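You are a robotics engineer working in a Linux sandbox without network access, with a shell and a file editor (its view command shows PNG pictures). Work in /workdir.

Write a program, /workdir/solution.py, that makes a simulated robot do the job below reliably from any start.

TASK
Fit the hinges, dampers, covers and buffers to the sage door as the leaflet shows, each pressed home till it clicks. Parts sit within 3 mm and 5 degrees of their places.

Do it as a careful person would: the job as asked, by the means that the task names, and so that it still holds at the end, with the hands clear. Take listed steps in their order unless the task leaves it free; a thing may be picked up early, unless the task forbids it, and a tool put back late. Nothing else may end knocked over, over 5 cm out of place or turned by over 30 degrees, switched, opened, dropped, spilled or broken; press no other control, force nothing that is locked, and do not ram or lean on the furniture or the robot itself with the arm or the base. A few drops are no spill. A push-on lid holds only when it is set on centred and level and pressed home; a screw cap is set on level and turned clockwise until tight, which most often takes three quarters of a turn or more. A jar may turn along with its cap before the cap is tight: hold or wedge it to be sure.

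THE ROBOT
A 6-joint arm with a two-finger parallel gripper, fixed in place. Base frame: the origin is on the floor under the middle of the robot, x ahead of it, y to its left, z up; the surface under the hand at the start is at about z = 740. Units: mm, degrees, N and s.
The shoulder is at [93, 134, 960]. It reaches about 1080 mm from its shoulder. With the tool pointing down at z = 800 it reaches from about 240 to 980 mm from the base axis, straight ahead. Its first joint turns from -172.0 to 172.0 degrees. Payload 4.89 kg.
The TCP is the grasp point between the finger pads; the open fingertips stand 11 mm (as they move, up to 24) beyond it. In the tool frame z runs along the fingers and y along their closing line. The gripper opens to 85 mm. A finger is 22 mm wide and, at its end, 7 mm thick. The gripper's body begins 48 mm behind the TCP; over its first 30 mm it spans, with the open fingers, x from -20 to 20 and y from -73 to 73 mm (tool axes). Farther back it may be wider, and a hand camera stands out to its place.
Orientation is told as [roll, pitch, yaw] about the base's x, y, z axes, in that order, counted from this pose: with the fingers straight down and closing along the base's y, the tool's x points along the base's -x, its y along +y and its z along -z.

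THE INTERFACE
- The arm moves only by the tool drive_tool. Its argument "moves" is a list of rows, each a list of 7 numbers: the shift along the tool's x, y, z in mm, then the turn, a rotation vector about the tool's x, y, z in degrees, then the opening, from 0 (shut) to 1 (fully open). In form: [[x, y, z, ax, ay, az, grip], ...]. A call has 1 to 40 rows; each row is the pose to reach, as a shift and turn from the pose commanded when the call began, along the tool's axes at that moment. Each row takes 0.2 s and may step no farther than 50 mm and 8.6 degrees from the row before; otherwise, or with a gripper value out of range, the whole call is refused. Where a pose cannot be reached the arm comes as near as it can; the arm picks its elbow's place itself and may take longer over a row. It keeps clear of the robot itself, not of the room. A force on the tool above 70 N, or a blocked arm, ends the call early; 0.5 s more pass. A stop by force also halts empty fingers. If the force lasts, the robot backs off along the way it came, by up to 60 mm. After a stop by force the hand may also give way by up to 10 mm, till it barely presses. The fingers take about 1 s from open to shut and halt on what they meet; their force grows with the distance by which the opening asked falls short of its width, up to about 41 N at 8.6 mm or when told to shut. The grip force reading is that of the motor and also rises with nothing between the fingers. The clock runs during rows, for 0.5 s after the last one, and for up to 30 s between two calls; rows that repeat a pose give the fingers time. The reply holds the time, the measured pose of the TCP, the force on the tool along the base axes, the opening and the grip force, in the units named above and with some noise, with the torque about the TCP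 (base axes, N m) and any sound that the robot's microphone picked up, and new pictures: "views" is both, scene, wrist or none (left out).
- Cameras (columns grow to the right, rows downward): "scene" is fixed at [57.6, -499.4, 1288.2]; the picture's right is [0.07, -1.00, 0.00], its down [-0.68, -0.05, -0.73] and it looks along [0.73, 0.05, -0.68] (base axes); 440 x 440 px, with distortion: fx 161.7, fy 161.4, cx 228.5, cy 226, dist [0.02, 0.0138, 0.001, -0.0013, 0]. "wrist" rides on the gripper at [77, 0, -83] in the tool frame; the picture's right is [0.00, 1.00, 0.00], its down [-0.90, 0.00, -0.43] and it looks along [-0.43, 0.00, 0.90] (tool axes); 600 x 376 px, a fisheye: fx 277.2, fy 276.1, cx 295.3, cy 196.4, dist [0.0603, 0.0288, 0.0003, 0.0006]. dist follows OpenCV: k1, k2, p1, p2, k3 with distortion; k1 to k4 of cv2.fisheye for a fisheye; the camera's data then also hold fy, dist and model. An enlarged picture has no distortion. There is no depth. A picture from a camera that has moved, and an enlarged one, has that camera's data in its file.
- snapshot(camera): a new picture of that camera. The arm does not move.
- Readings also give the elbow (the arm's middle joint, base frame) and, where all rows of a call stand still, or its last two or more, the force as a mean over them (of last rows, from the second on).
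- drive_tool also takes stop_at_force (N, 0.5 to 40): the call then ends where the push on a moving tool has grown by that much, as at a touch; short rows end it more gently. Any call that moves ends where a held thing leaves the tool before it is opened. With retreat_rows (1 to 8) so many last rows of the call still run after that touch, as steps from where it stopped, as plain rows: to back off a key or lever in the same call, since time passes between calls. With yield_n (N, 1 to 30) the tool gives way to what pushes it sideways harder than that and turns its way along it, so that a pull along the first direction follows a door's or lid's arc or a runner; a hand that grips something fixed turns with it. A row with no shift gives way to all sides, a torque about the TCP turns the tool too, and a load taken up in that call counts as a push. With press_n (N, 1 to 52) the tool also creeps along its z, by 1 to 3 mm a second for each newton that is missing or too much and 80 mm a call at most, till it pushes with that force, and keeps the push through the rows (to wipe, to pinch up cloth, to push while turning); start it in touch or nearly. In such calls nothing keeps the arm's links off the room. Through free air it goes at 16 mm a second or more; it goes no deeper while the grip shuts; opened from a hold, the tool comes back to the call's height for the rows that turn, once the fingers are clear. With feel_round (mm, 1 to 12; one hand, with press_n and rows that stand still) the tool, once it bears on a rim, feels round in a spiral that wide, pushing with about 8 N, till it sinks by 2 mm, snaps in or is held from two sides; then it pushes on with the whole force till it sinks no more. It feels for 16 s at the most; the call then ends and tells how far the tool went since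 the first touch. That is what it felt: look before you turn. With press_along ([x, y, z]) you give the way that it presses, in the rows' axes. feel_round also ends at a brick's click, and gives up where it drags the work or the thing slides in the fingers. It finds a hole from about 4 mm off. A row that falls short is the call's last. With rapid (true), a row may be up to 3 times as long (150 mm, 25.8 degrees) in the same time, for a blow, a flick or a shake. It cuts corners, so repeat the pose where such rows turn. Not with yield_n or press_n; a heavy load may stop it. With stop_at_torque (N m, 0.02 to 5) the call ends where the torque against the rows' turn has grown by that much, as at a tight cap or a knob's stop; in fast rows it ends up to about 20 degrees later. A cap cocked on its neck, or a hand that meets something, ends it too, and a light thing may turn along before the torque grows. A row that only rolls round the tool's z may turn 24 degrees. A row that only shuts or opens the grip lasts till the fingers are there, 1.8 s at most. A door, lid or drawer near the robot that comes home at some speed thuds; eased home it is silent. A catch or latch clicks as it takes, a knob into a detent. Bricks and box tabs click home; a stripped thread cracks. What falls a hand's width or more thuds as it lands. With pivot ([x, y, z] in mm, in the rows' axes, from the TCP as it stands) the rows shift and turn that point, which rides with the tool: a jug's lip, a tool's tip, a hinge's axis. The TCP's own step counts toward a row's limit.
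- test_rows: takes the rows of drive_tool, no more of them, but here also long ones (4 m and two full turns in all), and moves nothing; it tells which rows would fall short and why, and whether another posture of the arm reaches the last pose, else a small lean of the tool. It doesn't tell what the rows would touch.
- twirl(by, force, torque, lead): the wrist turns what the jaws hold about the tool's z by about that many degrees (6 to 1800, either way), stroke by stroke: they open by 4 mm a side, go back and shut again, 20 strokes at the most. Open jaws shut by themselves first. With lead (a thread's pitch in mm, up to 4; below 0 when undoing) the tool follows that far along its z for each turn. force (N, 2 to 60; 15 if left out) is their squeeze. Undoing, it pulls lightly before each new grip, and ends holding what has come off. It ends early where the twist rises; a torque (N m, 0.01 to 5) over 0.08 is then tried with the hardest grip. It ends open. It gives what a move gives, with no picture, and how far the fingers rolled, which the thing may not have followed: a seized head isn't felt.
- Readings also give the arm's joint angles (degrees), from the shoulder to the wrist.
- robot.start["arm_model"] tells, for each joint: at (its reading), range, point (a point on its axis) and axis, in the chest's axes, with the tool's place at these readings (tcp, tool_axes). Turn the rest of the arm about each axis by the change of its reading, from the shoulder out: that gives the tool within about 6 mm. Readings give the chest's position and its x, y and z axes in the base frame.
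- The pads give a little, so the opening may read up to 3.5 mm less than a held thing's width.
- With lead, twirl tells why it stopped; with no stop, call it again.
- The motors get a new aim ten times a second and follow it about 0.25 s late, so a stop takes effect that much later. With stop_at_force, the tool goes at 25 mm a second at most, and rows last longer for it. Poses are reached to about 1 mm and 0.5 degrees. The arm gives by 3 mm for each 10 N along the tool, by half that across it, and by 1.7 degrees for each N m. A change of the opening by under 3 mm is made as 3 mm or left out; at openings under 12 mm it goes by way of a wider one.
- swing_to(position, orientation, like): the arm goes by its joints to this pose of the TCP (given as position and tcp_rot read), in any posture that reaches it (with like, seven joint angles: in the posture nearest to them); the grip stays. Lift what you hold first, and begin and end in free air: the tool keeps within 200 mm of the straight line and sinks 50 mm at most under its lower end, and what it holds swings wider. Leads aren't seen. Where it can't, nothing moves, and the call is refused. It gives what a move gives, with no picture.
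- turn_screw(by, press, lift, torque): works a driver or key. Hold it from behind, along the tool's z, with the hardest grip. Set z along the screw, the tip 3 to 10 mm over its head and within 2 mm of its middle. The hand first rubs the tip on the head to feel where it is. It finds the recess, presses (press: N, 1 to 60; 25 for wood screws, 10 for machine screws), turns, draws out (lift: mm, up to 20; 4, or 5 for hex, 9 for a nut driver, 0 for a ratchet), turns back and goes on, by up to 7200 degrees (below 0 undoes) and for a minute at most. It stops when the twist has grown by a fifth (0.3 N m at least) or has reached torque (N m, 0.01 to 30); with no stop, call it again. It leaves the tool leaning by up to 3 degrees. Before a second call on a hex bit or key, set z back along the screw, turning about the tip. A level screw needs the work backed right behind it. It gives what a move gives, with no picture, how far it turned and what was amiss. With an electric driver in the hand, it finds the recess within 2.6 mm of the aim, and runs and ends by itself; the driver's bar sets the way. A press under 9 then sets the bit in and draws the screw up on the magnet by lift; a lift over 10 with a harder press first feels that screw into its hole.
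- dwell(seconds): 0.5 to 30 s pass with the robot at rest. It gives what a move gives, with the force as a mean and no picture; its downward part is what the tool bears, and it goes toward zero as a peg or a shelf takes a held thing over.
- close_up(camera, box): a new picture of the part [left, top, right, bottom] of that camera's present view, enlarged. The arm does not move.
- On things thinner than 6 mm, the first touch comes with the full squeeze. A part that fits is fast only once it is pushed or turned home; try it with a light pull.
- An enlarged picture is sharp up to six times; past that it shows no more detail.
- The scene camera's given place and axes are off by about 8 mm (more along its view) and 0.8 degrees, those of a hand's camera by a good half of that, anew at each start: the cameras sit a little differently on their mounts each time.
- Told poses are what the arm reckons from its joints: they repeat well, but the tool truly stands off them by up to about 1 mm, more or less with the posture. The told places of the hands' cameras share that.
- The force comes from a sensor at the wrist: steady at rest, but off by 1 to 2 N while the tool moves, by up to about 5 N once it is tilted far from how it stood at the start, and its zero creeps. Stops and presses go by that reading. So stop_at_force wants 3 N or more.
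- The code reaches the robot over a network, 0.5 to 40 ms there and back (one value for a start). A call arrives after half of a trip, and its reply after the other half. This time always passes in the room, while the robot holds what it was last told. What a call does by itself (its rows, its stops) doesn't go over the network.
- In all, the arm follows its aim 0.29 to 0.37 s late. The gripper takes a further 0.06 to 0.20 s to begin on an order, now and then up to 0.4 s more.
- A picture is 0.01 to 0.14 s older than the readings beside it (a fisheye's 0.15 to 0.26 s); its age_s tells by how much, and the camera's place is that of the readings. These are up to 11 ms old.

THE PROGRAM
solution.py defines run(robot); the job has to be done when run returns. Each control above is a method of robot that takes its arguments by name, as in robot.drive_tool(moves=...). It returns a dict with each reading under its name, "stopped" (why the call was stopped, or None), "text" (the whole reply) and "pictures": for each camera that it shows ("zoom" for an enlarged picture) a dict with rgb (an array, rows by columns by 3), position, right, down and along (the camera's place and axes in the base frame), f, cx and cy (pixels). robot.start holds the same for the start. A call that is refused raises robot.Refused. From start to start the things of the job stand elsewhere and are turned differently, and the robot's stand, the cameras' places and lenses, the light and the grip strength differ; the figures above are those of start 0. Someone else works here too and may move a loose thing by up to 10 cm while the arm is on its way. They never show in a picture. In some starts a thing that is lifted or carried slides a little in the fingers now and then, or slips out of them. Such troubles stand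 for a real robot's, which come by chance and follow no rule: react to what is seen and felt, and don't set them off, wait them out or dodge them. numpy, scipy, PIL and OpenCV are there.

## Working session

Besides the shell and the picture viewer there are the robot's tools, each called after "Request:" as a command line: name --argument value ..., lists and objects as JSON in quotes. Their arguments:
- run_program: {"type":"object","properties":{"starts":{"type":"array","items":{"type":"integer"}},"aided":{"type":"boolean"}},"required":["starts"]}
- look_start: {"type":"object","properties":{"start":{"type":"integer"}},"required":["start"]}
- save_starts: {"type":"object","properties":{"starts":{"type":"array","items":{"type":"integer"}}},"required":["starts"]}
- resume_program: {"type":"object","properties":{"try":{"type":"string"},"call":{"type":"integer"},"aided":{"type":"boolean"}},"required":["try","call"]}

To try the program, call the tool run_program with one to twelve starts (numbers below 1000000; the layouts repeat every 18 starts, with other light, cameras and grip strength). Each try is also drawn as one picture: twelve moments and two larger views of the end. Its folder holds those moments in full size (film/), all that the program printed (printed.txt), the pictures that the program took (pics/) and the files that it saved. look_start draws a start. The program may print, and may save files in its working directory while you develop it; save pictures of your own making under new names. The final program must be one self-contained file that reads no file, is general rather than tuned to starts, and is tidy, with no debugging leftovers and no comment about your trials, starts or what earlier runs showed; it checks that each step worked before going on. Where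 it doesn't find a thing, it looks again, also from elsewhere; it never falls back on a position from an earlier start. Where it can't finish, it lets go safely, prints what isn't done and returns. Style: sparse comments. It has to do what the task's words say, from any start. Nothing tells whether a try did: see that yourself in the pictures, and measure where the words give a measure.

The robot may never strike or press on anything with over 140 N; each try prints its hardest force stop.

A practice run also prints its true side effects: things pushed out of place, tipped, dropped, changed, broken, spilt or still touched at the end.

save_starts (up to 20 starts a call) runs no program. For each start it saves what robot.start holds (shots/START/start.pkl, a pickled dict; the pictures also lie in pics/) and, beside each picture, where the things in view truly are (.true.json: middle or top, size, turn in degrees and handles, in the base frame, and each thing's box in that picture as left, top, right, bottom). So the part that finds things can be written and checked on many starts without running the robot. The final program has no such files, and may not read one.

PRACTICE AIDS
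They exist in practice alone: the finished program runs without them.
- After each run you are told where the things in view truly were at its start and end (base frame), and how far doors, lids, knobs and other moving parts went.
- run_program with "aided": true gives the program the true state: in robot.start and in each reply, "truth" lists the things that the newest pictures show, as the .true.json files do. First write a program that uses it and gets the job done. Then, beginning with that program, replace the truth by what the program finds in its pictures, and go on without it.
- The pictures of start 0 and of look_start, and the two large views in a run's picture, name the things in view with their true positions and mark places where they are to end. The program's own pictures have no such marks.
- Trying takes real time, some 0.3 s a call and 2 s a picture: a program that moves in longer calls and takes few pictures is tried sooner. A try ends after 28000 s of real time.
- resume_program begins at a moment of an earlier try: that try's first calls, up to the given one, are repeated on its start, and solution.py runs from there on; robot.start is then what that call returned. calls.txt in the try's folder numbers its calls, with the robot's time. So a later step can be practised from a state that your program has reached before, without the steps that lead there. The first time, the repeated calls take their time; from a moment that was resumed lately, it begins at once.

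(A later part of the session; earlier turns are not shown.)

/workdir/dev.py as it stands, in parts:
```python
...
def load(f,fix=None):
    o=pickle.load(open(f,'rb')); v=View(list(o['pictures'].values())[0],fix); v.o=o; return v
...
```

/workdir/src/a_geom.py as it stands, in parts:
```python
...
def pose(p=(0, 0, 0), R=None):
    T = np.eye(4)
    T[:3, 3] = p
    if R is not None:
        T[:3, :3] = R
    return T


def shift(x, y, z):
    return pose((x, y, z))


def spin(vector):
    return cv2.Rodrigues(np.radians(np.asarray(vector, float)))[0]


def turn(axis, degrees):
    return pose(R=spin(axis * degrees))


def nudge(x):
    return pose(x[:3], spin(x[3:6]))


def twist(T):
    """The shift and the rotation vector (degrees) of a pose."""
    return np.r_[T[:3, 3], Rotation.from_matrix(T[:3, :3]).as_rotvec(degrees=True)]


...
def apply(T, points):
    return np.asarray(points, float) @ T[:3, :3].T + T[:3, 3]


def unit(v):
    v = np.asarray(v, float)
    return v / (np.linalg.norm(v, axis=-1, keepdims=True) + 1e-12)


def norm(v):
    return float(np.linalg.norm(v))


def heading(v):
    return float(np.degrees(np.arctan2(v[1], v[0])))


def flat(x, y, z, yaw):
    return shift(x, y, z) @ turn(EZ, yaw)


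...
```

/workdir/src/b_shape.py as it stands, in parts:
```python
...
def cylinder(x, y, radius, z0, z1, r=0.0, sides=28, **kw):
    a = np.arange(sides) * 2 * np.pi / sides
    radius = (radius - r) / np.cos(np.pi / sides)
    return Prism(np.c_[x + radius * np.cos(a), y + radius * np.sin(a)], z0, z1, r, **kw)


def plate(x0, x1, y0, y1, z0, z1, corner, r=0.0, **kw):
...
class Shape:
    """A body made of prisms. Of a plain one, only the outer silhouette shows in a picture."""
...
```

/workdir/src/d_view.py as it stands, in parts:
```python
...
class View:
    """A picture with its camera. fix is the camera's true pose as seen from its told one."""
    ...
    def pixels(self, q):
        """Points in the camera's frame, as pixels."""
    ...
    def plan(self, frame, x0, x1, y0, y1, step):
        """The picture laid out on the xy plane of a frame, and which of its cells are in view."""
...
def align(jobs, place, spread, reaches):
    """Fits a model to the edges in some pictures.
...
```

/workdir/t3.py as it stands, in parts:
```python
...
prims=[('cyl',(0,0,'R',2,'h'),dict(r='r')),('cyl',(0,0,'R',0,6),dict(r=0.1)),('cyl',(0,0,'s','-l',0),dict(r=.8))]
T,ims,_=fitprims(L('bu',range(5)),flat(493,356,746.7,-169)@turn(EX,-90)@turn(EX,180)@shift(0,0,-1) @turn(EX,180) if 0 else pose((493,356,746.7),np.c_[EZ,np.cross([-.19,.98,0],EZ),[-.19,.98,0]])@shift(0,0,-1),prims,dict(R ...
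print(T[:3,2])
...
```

View /workdir/view/a.png

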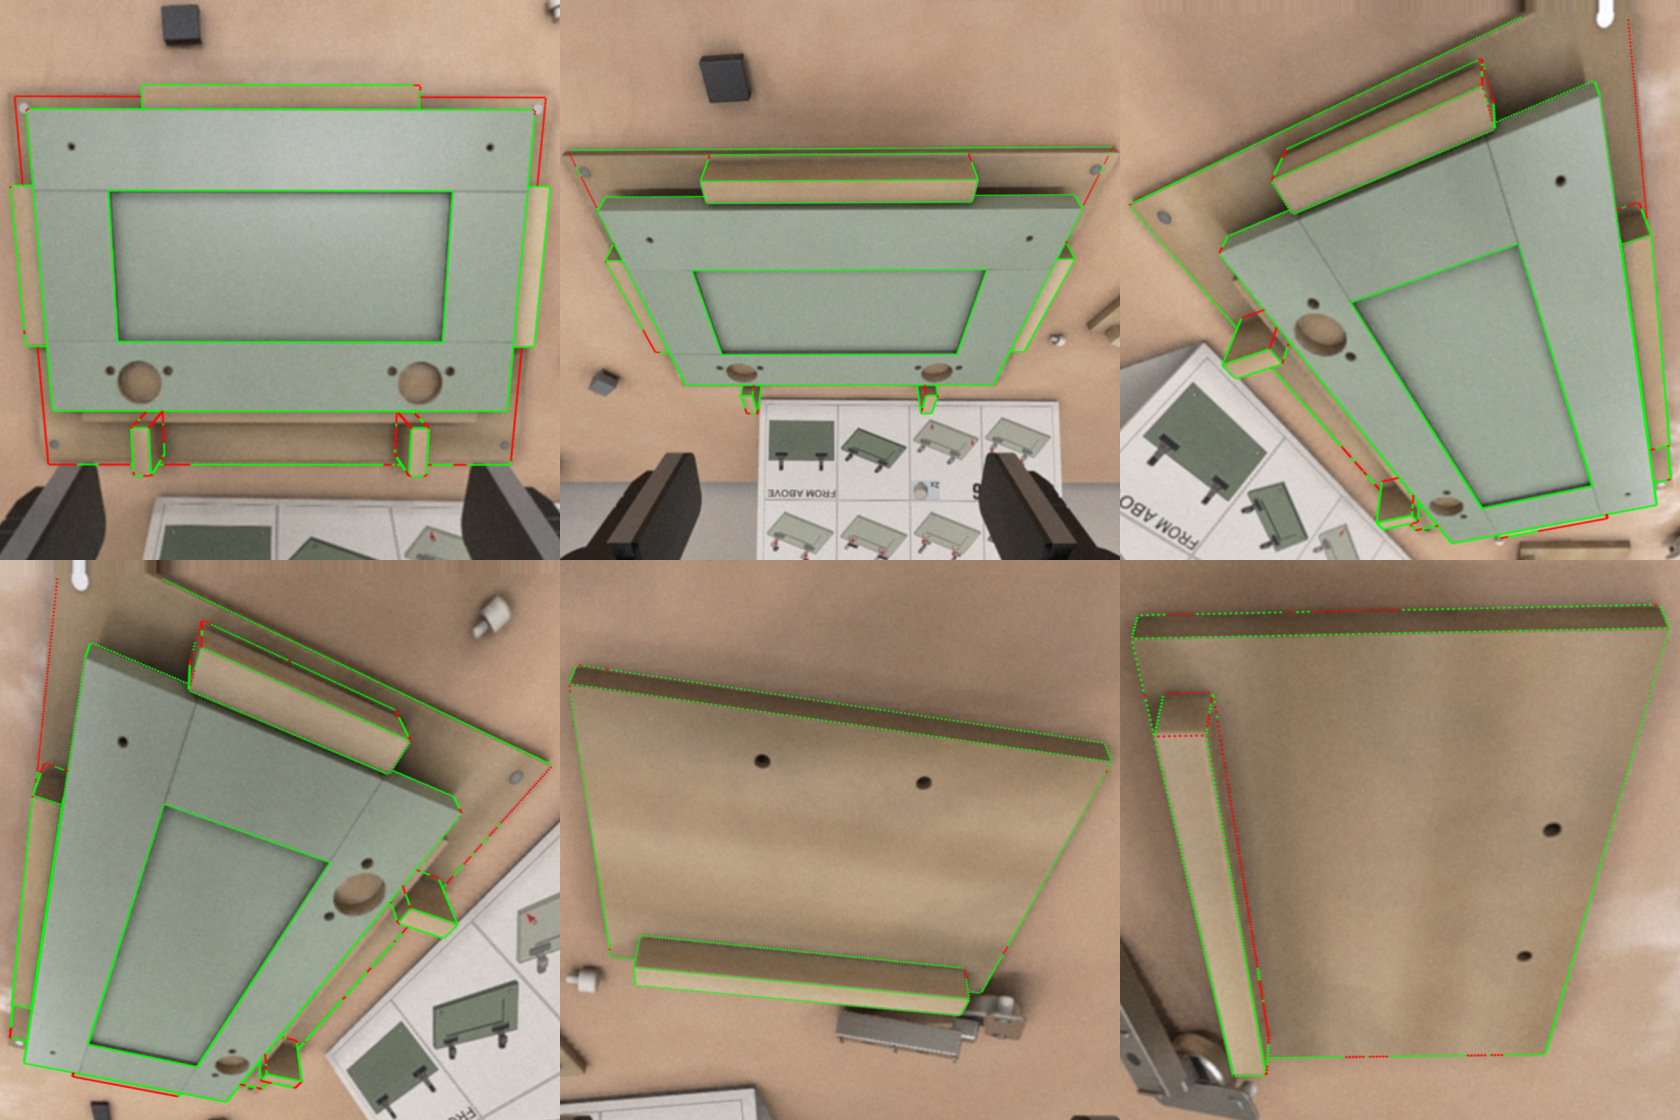

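View /workdir/view/c.png

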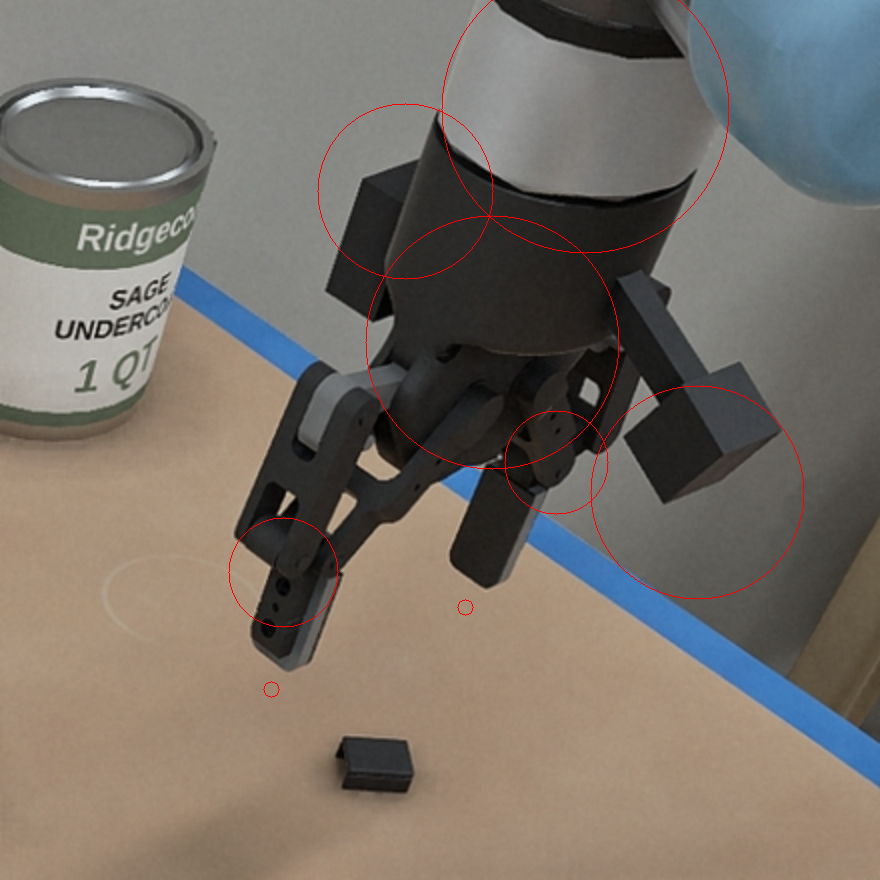

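```bash
cd /workdir; export OMP_NUM_THREADS=1 OPENBLAS_NUM_THREADS=1; sed -i 's/pose((493,356,746.7),np.c_\[EZ,np.cross(\[-.19,.98,0\],EZ),\[-.19,.98,0\]\])/pose((493,356,746.7),np.c_[EZ,np.cross([-.98,-.19,0],EZ),[-.98,-.19,0]])/; /^# jig and rest/,$d; /cc/d' t3.py; python3 t3.py | sed 's/np.float64//g'
cat > src/c_models.py <<'E'
# ---------------------------------------------------------------- the things of the job
# The door's frame: its top face's middle, y toward the hinge edge. A part's frame is parallel to
# that once the part is fitted.

TABLE = 740.0
DOOR_HEIGHT = 46.0
BORES = [(-110, 87.5), (110, 87.5)]
BUFFER_HOLES = [(-150, -85), (150, -85)]


def hole(x, y, radius, **kw):
    return cylinder(x, y, radius, -0.01, 0, sides=48 if radius > 10 else 24, tone=-1, **kw)


BORE = Shape([hole(0, 0, 17.5), hole(-22.5, -9.5, 4), hole(22.5, -9.5, 4)])
BUFFER_HOLE = Shape([hole(0, 0, 2.5)])
DOOR_HOLES = Shape([hole(x + dx, y + dy, r) for x, y in BORES for dx, dy, r in ((0, 0, 17.5), (-22.5, -9.5, 4), (22.5, -9.5, 4))]
                   + [hole(x, y, 2.5) for x, y in BUFFER_HOLES])
DOOR = Shape(DOOR_HOLES.prisms + [box(-180, 180, -110, 110, -0.01, 0, gap=4, weight=0.5)])
JIG = [box(-180, 180, -110, -55, -46, 0, gap=99), box(-180, 180, 55, 110, -46, 0, gap=99),
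       box(-180, -125, -110, 110, -46, 0, gap=99), box(125, 180, -110, 110, -46, 0, gap=99),
       box(-201, 201, -61, 61, -46, -6, gap=99), box(-101, 101, -130, 0, -46, -6, gap=99),
       box(-152, 152, 0, 122, -46, -6, gap=99), box(-206, 206, -134, 172, -46, -37, gap=99),
       box(-118, -102, 121, 163, -46, 8, gap=99), box(102, 118, 121, 163, -46, 8, gap=99)]
REST = Shape([box(-95, 95, -70, 70, 0, 12, 0.5, crease=1, gap=4), box(-80, 80, 50.5, 65, 12, 32, 0.5, crease=1, gap=4)])

HINGE = Shape([plate(-31, 31, -21, -1, 0, 2, 5, 0.3),
               cylinder(0, 0, 17.2, -11.5, 0, 1.5, sides=36),
               box(-8.9, 8.9, 10.3, 78, 8, 22, 0.6),
               box(-6.4, 6.4, 2.2, 15, 0, 12.5, 1.2, weight=0.5),
               box(-11, 11, -1, 14, 0, 0.29, tone=-1),
               *[cylinder(x, -9.5, 3.9, 2, 3.5, 0.2, sides=16) for x in (-22.5, 22.5)],
               *[cylinder(x, -9.5, 3.6, -10, 0, 0.8, sides=16) for x in (-22.5, 22.5)],
               *[cylinder(0, y, 3.4, 22, 22.1, sides=16, tone=-1, weight=2) for y in (30, 60)],
               *[box(-7.6, 7.6, y - 1, y + 1, 21, 24, 0.7, weight=0.3) for y in (12.3, 45.3, 76.3)]])
CUP_COVER = Shape([box(-33.8, 33.8, -11.3, 11.3, 0, 4.5, 2, tone=-1),
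                   box(-33.8, 33.8, -11.3, -9.3, -3.5, 0, 0.7, tone=-1),
                   box(-33.8, -31.8, -9.3, 11.3, -3.5, 0, 0.7, tone=-1),
                   box(31.8, 33.8, -9.3, 11.3, -3.5, 0, 0.7, tone=-1)], plain=True)
DAMPER = Shape([box(-11.7, 11.7, -14.9, 14.9, 0, 13.1, 1.1),
                box(-11.7, -9.7, -14.9, 14.9, -7.8, 0, 0.6, tone=-1),
                box(9.7, 11.7, -14.9, 14.9, -7.8, 0, 0.6, tone=-1),
                cylinder(0, 7.7, 3.1, 14, 23, 0.4, sides=16, at=turn(EX, 90))], plain=True)
ARM_COVER = Shape([box(-11.7, 11.7, -13.9, 13.9, 0, 3.5, 1.7, tone=-1),
                   box(-11.7, -9.7, -13.9, 13.9, -8, 0, 0.6, tone=-1),
                   box(9.7, 11.7, -13.9, 13.9, -8, 0, 0.6, tone=-1)], plain=True)
BUFFER = Shape([cylinder(0, 0, 6, 2, 9, 2, sides=24), cylinder(0, 0, 6, 0, 6, 0.1, sides=24),
                cylinder(0, 0, 2.3, -7, 0, 0.8, sides=12)], plain=True)


E
cat > src/e_arm.py <<'E'
# ---------------------------------------------------------------- the arm

DOWN = np.diag([-1.0, 1.0, -1.0])
OPEN = 85.0


def fingertip(width):
    """How far the fingertips stand beyond the TCP at an opening."""
    return np.sqrt(57.15 ** 2 - (width / 2 - 4.9) ** 2) - 32.3


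def hand_balls(width):
    """The hand as rows of x, y, z and radius, in the tool's frame."""
    tip, half = fingertip(width), width / 2
    balls = [(88, 0, -98, 27), (55, 0, -115, 14), (0, 0, -100, 42), (0, 0, -150, 42), (0, 0, -195, 42)]
    balls += [(-50, y, z, 10) for y in (-7, 7) for z in (-86, -112)]
    for s in (-1, 1):
        balls += [(x, s * y, tip - back, 0) for x in (-11, 0, 11) for y in (half, half + 7) for back in (0, 8)]
        balls += [(x, s * (half + 6), tip - back, 6) for x in (-5, 5) for back in (16, 28)]
        balls += [(x, s * (half + 17), tip - 48, 14) for x in (-5, 5)]
        balls += [(0, s * (45 + half / 4), -62, 20), (0, s * 15, -66, 20)]
    return np.array(balls, float)


def finger_shape(width):
    """What of the hand can hide things from its camera."""
    tip, half = fingertip(width), width / 2
    parts = []
    for s in (-1, 1):
        for x, y0, y1, z0, z1 in ((11, 0, 7.5, -38, 0), (9, 7, 14, -38, -6), (15, 2, 34, -75, -36)):
            a, b = sorted((s * (half + y0), s * (half + y1)))
            parts.append(box(-x, x, a, b, tip + z0, tip + z1, gap=99))
    return Shape(parts)


class Kinematics:
    """Joint angles and tool poses of the arm, with its elbow up."""

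    def __init__(self, start):
        model = start["arm_model"]
        used = [0, 1, 3, 4, 5, 6]
        points, axes = np.array(model["point"])[used], np.array(model["axis"])[used]
        self.low, self.high = np.array(model["range"], float)[used].T
        self.base = np.array(start["chest position"]) + points[0]
        across = unit(axes[1])
        planar = points - np.outer(points @ across, across)
        self.upper, self.fore = norm(planar[2] - planar[1]), norm(planar[3] - planar[2])
        self.offset = (points[4] - points[0]) @ across
        self.link = abs((points[5] - points[4]) @ unit(axes[4]))
        self.length = (model["tcp"] - points[4]) @ unit(axes[5])

    def forward(self, q):
        """The tool's pose, and balls round the wrist and the forearm."""
        a = np.radians(q)
        out = np.array([np.cos(a[0]), np.sin(a[0]), 0])
        across = np.array([-out[1], out[0], 0])
        elbow = self.base + self.upper * (np.sin(a[1]) * out + np.cos(a[1]) * EZ)
        wrist = elbow + self.fore * (np.sin(a[1] + a[2]) * out + np.cos(a[1] + a[2]) * EZ)
        c, s = np.cos(a[3] - a[1] - a[2]), np.sin(a[3] - a[1] - a[2])
        link = c * out + s * EZ
        z = np.sin(a[4]) * (s * out - c * EZ) + np.cos(a[4]) * across
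        x = -np.cos(a[5]) * link - np.sin(a[5]) * np.cross(z, link)
        corner = wrist + self.offset * across
        hub = corner + self.link * link
        balls = np.c_[[hub - 15 * z, corner - 15 * link, wrist, 0.7 * wrist + 0.3 * elbow], [52, 52, 58, 45]]
        return pose(hub + self.length * z, np.c_[x, np.cross(z, x), z]), balls

    def inverse(self, T, side=1):
        """The joint angles for a pose, with the wrist bent to one side, or None if out of reach."""
        z = T[:3, 2]
        hub = T[:3, 3] - self.length * z - self.base
        far = np.hypot(hub[0], hub[1])
        if far < self.offset + 20:
            return None
        q0 = np.arctan2(hub[1], hub[0]) - np.arcsin(self.offset / far)
        out = np.array([np.cos(q0), np.sin(q0), 0])
        across = np.array([-out[1], out[0], 0])
        link = side * np.cross(z, across)
        bend = norm(link)
        link = unit(link)
        wrist = hub - self.link * link
        c = ((wrist @ out) ** 2 + wrist[2] ** 2 - self.upper ** 2 - self.fore ** 2) / (2 * self.upper * self.fore)
        if abs(c) > 1:
            return None
        q2 = np.arccos(c)
        q1 = np.arctan2(wrist @ out, wrist[2]) - np.arctan2(self.fore * np.sin(q2), self.upper + self.fore * c)
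        q = np.degrees([q0, q1, q2, q1 + q2 + np.arctan2(link[2], link @ out), np.arctan2(side * bend, z @ across),
                        np.arctan2(-T[:3, 0] @ np.cross(z, link), -T[:3, 0] @ link)])
        q[3] = (q[3] + 76) % 360 - 76
        return q

    def solve(self, T, side=1, spare=1.0):
        """As inverse, but None also near a joint's limit or a stretched elbow."""
        q = self.inverse(T, side)
        margin = spare * np.array([3, 3, 14, 3, 3, 2])
        if q is None or np.any(q < self.low + margin) or np.any(q > self.high - np.minimum(margin, 4)):
            return None
        return q


class Arm:
    """The robot's moves and pictures, in base-frame poses."""

    def __init__(self, robot):
        self.robot = robot
        self.kin = Kinematics(robot.start)
        self.take(robot.start)
        self.opening = min(self.width, OPEN)
        self.lens = View(robot.start["pictures"]["wrist"])
        self.mount = inv(self.tool) @ self.lens.told
        self.fix = np.eye(4)
        self.clicks = 0

    def take(self, reply):
        self.reply = reply
        self.tool = pose(reply["position"], Rotation.from_euler("xyz", reply["tcp_rot"], degrees=True).as_matrix() @ DOWN)
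        self.joints = np.delete(np.array(reply["joint angles"], float), 2)
        self.side = 1 if self.joints[4] > 0 else -1
        self.width = reply["gripper_width"]
        self.force = np.array(reply.get("mean force", reply["force"]), float)
        self.stopped = reply["stopped"]

    @property
    def eye(self):
        """The hand camera's pose in the tool's frame."""
        return self.mount @ self.fix

    def drive(self, poses, opening=None, **options):
        if opening is not None:
            self.opening = float(np.clip(opening, 0, OPEN))
        back = inv(self.tool)
        rows = [[*map(float, twist(back @ T)), self.opening / OPEN] for T in poses]
        self.take(self.robot.drive_tool(moves=rows, **options))
        self.clicks += "click" in self.reply["text"].lower()
        return not self.stopped

    def line(self, goal, step=40.0, start=None):
        """Poses along the straight way to goal."""
        start = self.tool if start is None else start
        way = twist(inv(start) @ goal)
        n = int(max(1, np.ceil(norm(way[:3]) / step), np.ceil(norm(way[3:]) / 7.5)))
        return [start @ nudge(way * k / n) for k in range(1, n + 1)]

    def follow(self, poses, opening=None, settle=1, **options):
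        """Drives through any number of poses. False if something stopped the arm."""
        poses = list(poses) + [poses[-1]] * settle
        while poses:
            n = 1
            while n < min(len(poses), 40) and norm(twist(inv(self.tool) @ poses[n])[3:]) < 150:
                n += 1
            if not self.drive(poses[:n], opening, **options):
                return False
            poses = poses[n:]
        return True

    def picture(self, points, margin=10):
        """An enlarged picture of the hand camera that holds these points."""
        uv = self.lens.pixels(apply(inv(self.tool @ self.eye), points))
        low, high = uv.min(0) - margin, uv.max(0) + margin
        half = np.minimum(np.maximum((high - low) / 2, 48), (self.lens.size - 2) / 2)
        middle = np.clip((low + high) / 2, half, self.lens.size - half)
        reply = self.robot.close_up(camera="wrist", box=[int(v) for v in np.r_[middle - half, middle + half]])
        view = View(reply["pictures"]["zoom"], self.fix)
        view.tool = view.told @ inv(self.mount)
        view.hand = (finger_shape(self.width), inv(self.eye))
        return view


E
cat > src/f_room.py <<'E'
# ---------------------------------------------------------------- getting about

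class Trouble(Exception):
    """A step that didn't work."""


class Room:
    """What the arm has to keep clear of, and ways round it."""

    def __init__(self, arm):
        self.arm = arm
        self.table = TABLE
        self.fixed = {}

    def add(self, name, prisms, at):
        normals = [p.normals @ at[:3, :3].T for p in prisms]
        self.fixed[name] = [(n, p.offsets + n @ at[:3, 3]) for n, p in zip(normals, prisms)]

    def distances(self, points, without=()):
        gap = points[:, 2] - self.table
        for name, blocks in self.fixed.items():
            if name not in without:
                for normals, offsets in blocks:
                    gap = np.minimum(gap, (points @ normals.T - offsets).max(1))
        return gap

    def clearance(self, q, balls, without=()):
        """The least gap of the arm at joint angles q, with these balls on its tool."""
        T, links = self.arm.kin.forward(q)
        points = np.vstack([apply(T, balls[:, :3]), links[:, :3]])
        return float((self.distances(points, without) - np.r_[balls[:, 3], links[:, 3] + 5]).min())

    def arc(self, qa, qb, pace):
        """Joint angles evenly between two postures, each within a row of the last."""
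        kin = self.arm.kin
        probes = [kin.forward(qa + (qb - qa) * k / 6)[0] for k in range(7)]
        steps = np.array([twist(inv(a) @ b) for a, b in zip(probes, probes[1:])])
        longest = max(np.linalg.norm(steps[:, :3], axis=1).max() / 44, np.linalg.norm(steps[:, 3:], axis=1).max() / 7.6)
        n = int(max(1, np.ceil(6 * longest / pace)))
        return [qa + (qb - qa) * k / n for k in range(1, n + 1)]

    def raised(self, T, z, side):
        """The posture for T lifted to z, drawn in as far as the reach asks."""
        kin = self.arm.kin
        inward = unit((kin.base - T[:3, 3]) * [1, 1, 0])
        for pull in (0, 10, 25, 50, 90):
            q = kin.solve(pose(inward * pull + EZ * max(0, z - T[2, 3])) @ T, side, 0.5)
            if q is not None:
                return q
        return None

    def route(self, goal, balls, margin):
        """The postures to pass on the lowest free way from here to goal."""
        arm, kin = self.arm, self.arm.kin
        first, last = kin.inverse(arm.tool, arm.side), kin.inverse(goal, arm.side)
        if last is None:
            return None
        if first is None:
            first = arm.joints
        ends = [self.clearance(q, balls) for q in (first, last)]
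        low = min(arm.tool[2, 3], goal[2, 3])
        for rise in (0, 20, 40, 65, 95, 130, 180, 240, 320):
            a, b = (first, last) if not rise else (self.raised(T, low + rise, arm.side) for T in (arm.tool, goal))
            if a is None or b is None:
                continue
            legs = [(first, a, min(margin, ends[0]) - 2), (a, b, margin if rise else min(margin, *ends) - 0.5),
                    (b, last, min(margin, ends[1]) - 2)]
            if all(self.clearance(q, balls) >= need for qa, qb, need in legs if np.abs(qa - qb).max() > 0.05
                   for q in self.arc(qa, qb, 0.45)):
                return [first, a, b, last]
        return None

    def travel(self, goal, opening=None, load=None, margin=14):
        """Goes to goal through free air. load is the points of a held thing, in the tool's frame."""
        arm = self.arm
        balls = np.vstack([hand_balls(w) for w in {arm.width, arm.width if opening is None else opening}])
        if load is not None:
            balls = np.vstack([balls, np.c_[load, np.zeros(len(load))]])
        stops = self.route(goal, balls, margin)
        if stops is None:
            raise Trouble("no free way for the arm")
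        pace = 2.0 if load is None else 1.0
        poses = []
        for qa, qb in zip(stops, stops[1:]):
            if np.abs(qa - qb).max() > 0.05:
                poses += poses[-1:] + [arm.kin.forward(q)[0] for q in self.arc(qa, qb, pace)]
        if not arm.follow(poses[:-1] + [goal], opening, settle=2, **({"rapid": True} if load is None else {})):
            raise Trouble("the arm was stopped on its way")
        if norm(arm.tool[:3, 3] - goal[:3, 3]) > 5:
            raise Trouble("the arm fell short")

    def viewpoint(self, target, distance, azimuth, elevation, above=12):
        """The tool's pose in which its camera looks along azimuth, down at target."""
        R = spin(EZ * azimuth) @ spin(EY * (elevation - above - 64.5)) @ DOWN
        ray = spin(EZ * azimuth) @ spin(EY * elevation) @ EX
        return pose(np.asarray(target) - distance * ray - R @ self.arm.eye[:3, 3], R)

    def look_at(self, target, distance, azimuths, elevations, above=12, cost=None):
        """Goes to the best free viewpoint. Earlier elevations are preferred, and little turning."""
        arm, options = self.arm, []
        balls = hand_balls(OPEN)
        for rank, elevation in enumerate(elevations):
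            for azimuth in azimuths:
                T = self.viewpoint(target, distance, azimuth, elevation, above)
                q = arm.kin.solve(T, arm.side)
                if q is not None and self.clearance(q, balls) > 25:
                    options.append((60 * rank + 0.2 * np.abs(q - arm.joints).max() + (cost(azimuth) if cost else 0), T))
        for _, T in sorted(options, key=lambda option: option[0])[:4]:
            if self.route(T, balls, 14):
                return self.travel(T, OPEN)
        raise Trouble("no place to look from")


E
cat > src/g_door.py <<'E'
# ---------------------------------------------------------------- the door

def ring(centre, radius, n=12):
    a = np.arange(n) * 2 * np.pi / n
    return np.asarray(centre) + radius * np.c_[np.cos(a), np.sin(a), np.zeros(n)]


def sage(rgb):
    r, g, b = np.log(cv2.GaussianBlur(rgb.astype(np.float32), (0, 0), 1.2) + 15).transpose(2, 0, 1)
    return (g - r > 0.0) & (g - (r + b) / 2 > 0.035) & (g > 4.1)


def door_blob(view, x0, x1, y0, y1, step):
    """The largest sage patch at the door's height: its outline, and the holes in it."""
    rgb, seen = view.plan(shift(0, 0, TABLE + DOOR_HEIGHT), x0, x1, y0, y1, step)
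    mask = cv2.morphologyEx((sage(rgb) & seen).astype(np.uint8), cv2.MORPH_OPEN, np.ones((3, 3)))
    outlines = cv2.findContours(mask, cv2.RETR_EXTERNAL, cv2.CHAIN_APPROX_NONE)[0]
    outlines = [o for o in outlines if 15000 < cv2.contourArea(o) * step ** 2 < 130000]
    return max(outlines, key=cv2.contourArea)[:, 0] * step + np.float32([x0, y0]) if outlines else None


def door_pose(view, near):
    """The door's pose from a picture that shows all of it."""
    outline = door_blob(view, near[0] - 400, near[0] + 400, near[1] - 400, near[1] + 400, 2)
    if outline is None:
        return None, near
    (x, y), (long, short), yaw = cv2.minAreaRect(outline.astype(np.float32))
    if long < short:
        long, short, yaw = short, long, yaw + 90
    if abs(long - 360) > 45 or abs(short - 220) > 45:
        return None, np.array([x, y])
    best = []
    for guess in (flat(x, y, TABLE + DOOR_HEIGHT, yaw + flip) for flip in (0, 180)):
        def place(d):
            return [inv(view.pose) @ guess @ flat(*d)]
        d, _ = align([(view, DOOR, [view.hand])], place, [10, 10, 10, 3], [10, 6, 4, 2.5, 1.5])
        fitted = guess @ flat(*d)
        _, share = align([(view, DOOR_HOLES, [view.hand])], lambda e: [inv(view.pose) @ fitted @ nudge(e)], [2, 2, 2, 0.5, 0.5, 0.5], [3, 1.5])
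        best.append((share, fitted))
    share, fitted = max(best, key=lambda b: b[0])
    return (fitted if share > 0.5 else None), np.array([x, y])


def find_door(arm, room):
    """Finds the door, first roughly from the scene camera, then from above."""
    outline = door_blob(View(arm.robot.start["pictures"]["scene"]), -300, 1100, -1100, 1100, 5)
    leads = [] if outline is None else [np.array(cv2.minAreaRect(outline.astype(np.float32))[0])]
    leads += [680 * np.array([np.cos(a), np.sin(a)]) for a in np.radians([0, 40, -40, 80, -80])]
    for near in leads:
        for _ in range(3):
            azimuth = heading(near)
            room.look_at([*near, TABLE + DOOR_HEIGHT], 400, [azimuth], [80, 70, 60], 10)
            view = arm.picture(ring([*near, TABLE + DOOR_HEIGHT], 290))
            door, seen = door_pose(view, near)
            if door is not None:
                return door, view
            if norm(seen - near) < 20:
                break
            near = seen
    raise Trouble("the door was not found")


def calibrate(arm, room, door, first):
    """Finds how the hand camera truly sits, from the door's holes seen from several sides."""
    views = [first]
    ahead = heading(door[:3, 1])
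    left, right = (apply(door, [*b, 0]) for b in BORES)
    for spot, azimuth, elevation in ((right, -85, 50), (right, 0, 78), (left, 0, 48), (left, 85, 50)):
        room.look_at(spot, 190, [ahead + azimuth * k for k in (1, 0.8, 0.6)], [elevation, 60, 70],
                     cost=lambda a: abs(a - ahead - azimuth))
        views.append(arm.picture(ring(spot, 42)))
    jobs = [(v, DOOR_HOLES, [v.hand]) for v in views]

    def place(x):
        return [inv(v.told @ nudge(x[:6])) @ door @ flat(*x[6:10]) for v in views]

    # the big bores' middles give a start that is near enough for the edges
    x, share = align(jobs, place, [6, 6, 8, 0.7, 0.7, 0.7, 8, 8, 8, 1], [12, 9, 6, 4, 2.5, 1.5, 1, 0.8])
    arm.fix = nudge(x[:6])
    return door @ flat(*x[6:10]), share


E
cat > mk.sh <<'E'
#!/bin/bash
cat /workdir/src/*.py "$@" > /workdir/solution.py
E
chmod +x mk.sh
cat > x_survey.py <<'E'
import pickle
def run(robot):
    arm=Arm(robot); room=Room(arm); T={}
    pic=arm.picture; n=[0]
    def picture(*a,**k):
        v=pic(*a,**k); pickle.dump(dict(told=v.told,rgb=v.rgb,f=v.f,centre=v.centre,tool=v.tool,width=arm.width,mount=arm.mount,fix=arm.fix),open(f'v{n[0]:03d}.pkl','wb')); n[0]+=1
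        return v
    arm.picture=picture
    room.table=TABLE+200
    door,first=find_door(arm,room)
    room.table=TABLE
    room.add('jig',JIG,door); room.add('leaflet',[box(-400,400,190,600,-46,230,gap=999)],door)
    door,share=calibrate(arm,room,door,first)
    truth={}
    for X,Y in ((-430,130),(-430,-120),(0,-200),(380,-120),(380,130)):
        c=apply(door,[X,Y,-46])
        room.look_at(c,420,[heading(c)+d for d in (0,-25,25)],[75,65,55,45],8,cost=lambda a:abs(a-heading(c)))
        arm.picture(ring(c,260))
    room.look_at(apply(door,[0,200,0]),450,[heading(door[:3,1])],[55,45],8)
    o=robot.snapshot(camera='wrist')
    pickle.dump(dict(door=door,fix=arm.fix,truth=o.get('truth')),open('door.pkl','wb'))
    np.set_printoptions(precision=2,suppress=True)
    print(twist(door),twist(arm.fix),share)
E
./mk.sh x_survey.py; cat > t5.py <<'E'
from dev import *
ims=[]
for d in sorted(glob.glob('shots/*'),key=lambda s:int(s[6:])):
    s=pickle.load(open(d+'/start.pkl','rb')); o=door_blob(View(s['pictures']['scene']),-300,1100,-1100,1100,5)
    print(d,None if o is None else np.round(np.r_[cv2.minAreaRect(o.astype(np.float32))[:2]]),end='; ')
k=Kinematics(s); print(vars(k))
E
python3 t5.py
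```

```text
inl 0.9138680594103297 {'R': (6.22), 'h': (9.24), 'r': (2.76), 's': (2.39), 'l': (6.94)}
[493.83 356.49 746.85   8.52 -90.82   8.36]
vs 0.13206745612884416
[-0.98 -0.19 -0.02]
shots/0 [ 559. -546.  343.  205.]; shots/1 [479. 489. 202. 339.]; shots/2 [738.  87. 355. 215.]; shots/3 [686. 207. 189. 335.]; shots/4 [698. 145. 370. 225.]; shots/5 [782.  90. 350. 215.]; shots/6 [675. 112. 335. 200.]; shots/7 [660.  88. 305. 160.]; shots/8 [525. 602. 216. 350.]; shots/9 [728.  98. 355. 215.]; shots/10 [695. -88. 345. 210.]; shots/11 [-84. 374. 204. 393.]; shots/12 [800.  58. 365. 230.]; shots/13 [700. 155. 370. 220.]; shots/14 [720. 110. 350. 220.]; shots/15 [728.  25. 350. 215.]; shots/16 [741. 140. 217. 354.]; shots/17 [678.  20. 350. 205.]; shots/18 [ 564. -551.  343.  198.]; shots/19 [486. 491. 209. 346.]; shots/21 [710. 198. 345. 210.]; shots/22 [660. 162. 190. 335.]; shots/26 [511. 576. 202. 339.]; shots/30 [770.  32. 210. 345.]; shots/40 [688. 132. 355. 225.]; {'low': array([-170.,  -95.,    2.,  -66., -170., -175.]), 'high': array([170., 112., 164., 273., 170., 175.]), 'base': array([ 59.9,   0. , 960.1]), 'upper': 425.04342703825466, 'fore': 392.0429058146447, 'offset': np.float64(133.99756097874916), 'link': np.float64(100.03885924541676), 'length': np.float64(242.0316245268938)}
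```

```bash
cd /workdir; sed -i 's/return (g - r > 0.0) & (g - (r + b) \/ 2 > 0.035)/return (g > r) \& (g > b - 0.02) \& (g - (r + b) \/ 2 > 0.035)/' src/g_door.py; sed -i 's/cylinder(0, 0, 6, 2, 9, 2, sides=24), cylinder(0, 0, 6, 0, 6, 0.1, sides=24)/cylinder(0, 0, 6.2, 2, 9.2, 2.7, sides=24), cylinder(0, 0, 6.2, 0, 6, 0.1, sides=24)/; s/cylinder(0, 0, 2.3, -7/cylinder(0, 0, 2.4, -7/' src/c_models.py; python3 t5.py | tr ';' '\n' | grep -E "shots/(11|7) "; ./mk.sh x_survey.py
```

```text
 shots/7 [660.  88. 305. 160.]
 shots/11 None
```

Request:
run_program --starts '[0,1,11]' --aided true

```text
start 0: the program ran to its end; ended at 26 s after 22 calls; force stops 0; side effects: none; picture: runs/008_start0/film.png
truly, at the start (base frame, mm): press-in hinge middle [836.0, -239.0, 770.0], turned -173.0 degrees; press-in hinge middle [607.0, -245.0, 753.0], turned -128.0 degrees; cup cover middle [425.0, -800.0, 744.0], turned 3.0 degrees; cup cover middle [329.0, -900.0, 744.0], turned -58.0 degrees; hinge damper middle [416.0, -456.0, 750.0], turned 142.0 degrees; hinge damper middle [244.0, -741.0, 750.0], turned -126.0 degrees; arm cover middle [317.0, -409.0, 745.0], turned -160.0 degrees; arm cover middle [235.0, -640.0, 745.0], turned 102.0 degrees; door buffer middle [496.0, -373.0, 746.0], turned 26.0 degrees; door buffer middle [784.0, -405.0, 746.0], turned 91.0 degrees
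truly, at the end (base frame, mm): press-in hinge middle [836.0, -239.0, 770.0], turned -173.0 degrees; press-in hinge middle [607.0, -245.0, 753.0], turned -128.0 degrees; cup cover middle [425.0, -800.0, 744.0], turned 3.0 degrees; cup cover middle [329.0, -900.0, 744.0], turned -58.0 degrees; hinge damper middle [416.0, -456.0, 750.0], turned 142.0 degrees; hinge damper middle [244.0, -741.0, 750.0], turned -126.0 degrees; arm cover middle [317.0, -409.0, 745.0], turned -160.0 degrees; arm cover middle [235.0, -640.0, 745.0], turned 102.0 degrees; door buffer middle [496.0, -373.0, 746.0], turned 26.0 degrees; door buffer middle [784.0, -405.0, 746.0], turned 91.0 degrees; bored sage door middle [555.0, -555.0, 776.0], turned -135.0 degrees; hinge leaflet middle [695.0, -852.0, 873.0], turned -154.0 degrees
[ 556.5  -555.98  785.61   -0.     -0.   -135.1 ] [-0.96  1.33  4.   -0.38  0.02 -0.55] 0.8026315789473685

start 1: the program ran to its end; ended at 24 s after 22 calls; force stops 0; side effects: none; picture: runs/008_start1/film.png
truly, at the start (base frame, mm): press-in hinge middle [265.0, 871.0, 762.0], turned -27.0 degrees; press-in hinge middle [153.0, 603.0, 753.0], turned 20.0 degrees; cup cover middle [710.0, 358.0, 744.0], turned -52.0 degrees; cup cover middle [915.0, 293.0, 744.0], turned 34.0 degrees; hinge damper middle [594.0, 169.0, 750.0], turned -23.0 degrees; hinge damper middle [767.0, 253.0, 750.0], turned -44.0 degrees; arm cover middle [810.0, 395.0, 745.0], turned -99.0 degrees; arm cover middle [764.0, 189.0, 745.0], turned -42.0 degrees; door buffer middle [304.0, 460.0, 748.0], turned -134.0 degrees
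truly, at the end (base frame, mm): press-in hinge middle [265.0, 871.0, 762.0], turned -27.0 degrees; press-in hinge middle [153.0, 603.0, 753.0], turned 20.0 degrees; cup cover middle [710.0, 358.0, 744.0], turned -52.0 degrees; cup cover middle [915.0, 293.0, 744.0], turned 34.0 degrees; hinge damper middle [594.0, 169.0, 750.0], turned -23.0 degrees; hinge damper middle [767.0, 253.0, 750.0], turned -44.0 degrees; arm cover middle [810.0, 395.0, 745.0], turned -99.0 degrees; arm cover middle [764.0, 189.0, 745.0], turned -42.0 degrees; door buffer middle [397.0, 703.0, 748.0], turned 127.0 degrees; door buffer middle [304.0, 460.0, 748.0], turned -134.0 degrees; bored sage door middle [484.0, 484.0, 776.0], turned -45.0 degrees; hinge leaflet middle [697.0, 720.0, 873.0], turned -31.0 degrees
[484.76 484.76 788.66   0.     0.   -44.89] [-1.71 -1.66 -6.78  0.13 -0.32 -0.04] 0.9331140350877193

start 11: the program ran to its end; ended at 27 s after 24 calls; force stops 0; side effects: none; picture: runs/008_start11/film.png
truly, at the start (base frame, mm): press-in hinge middle [221.0, 756.0, 754.0], turned -140.0 degrees; press-in hinge middle [410.0, 871.0, 753.0], turned -46.0 degrees; cup cover middle [537.0, 240.0, 744.0], turned 28.0 degrees; cup cover middle [731.0, 241.0, 744.0], turned -8.0 degrees; hinge damper middle [692.0, 308.0, 750.0], turned 59.0 degrees; hinge damper middle [827.0, 452.0, 750.0], turned 146.0 degrees; arm cover middle [893.0, 244.0, 745.0], turned -138.0 degrees; arm cover middle [871.0, 407.0, 745.0], turned 8.0 degrees; door buffer middle [113.0, 846.0, 746.0], turned -105.0 degrees; door buffer middle [76.0, 872.0, 746.0], turned -174.0 degrees
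truly, at the end (base frame, mm): press-in hinge middle [221.0, 756.0, 754.0], turned -140.0 degrees; press-in hinge middle [410.0, 871.0, 753.0], turned -46.0 degrees; cup cover middle [537.0, 240.0, 744.0], turned 28.0 degrees; cup cover middle [731.0, 241.0, 744.0], turned -8.0 degrees; hinge damper middle [692.0, 308.0, 750.0], turned 59.0 degrees; hinge damper middle [827.0, 452.0, 750.0], turned 146.0 degrees; arm cover middle [893.0, 244.0, 745.0], turned -138.0 degrees; arm cover middle [871.0, 407.0, 745.0], turned 8.0 degrees; door buffer middle [113.0, 846.0, 746.0], turned -105.0 degrees; door buffer middle [76.0, 872.0, 746.0], turned -174.0 degrees; bored sage door middle [484.0, 555.0, 776.0], turned -45.0 degrees; hinge leaflet middle [766.0, 756.0, 873.0], turned -53.0 degrees
[484.95 555.37 787.28   0.     0.   -45.01] [ 1.29  0.55 -0.89 -0.52 -0.21 -0.21] 0.9364035087719298
```

```bash
ls /workdir/runs
```

```text
002_start1
003_start4
004_start4
005_start4
007_start4
008_start0
008_start1
008_start11
```

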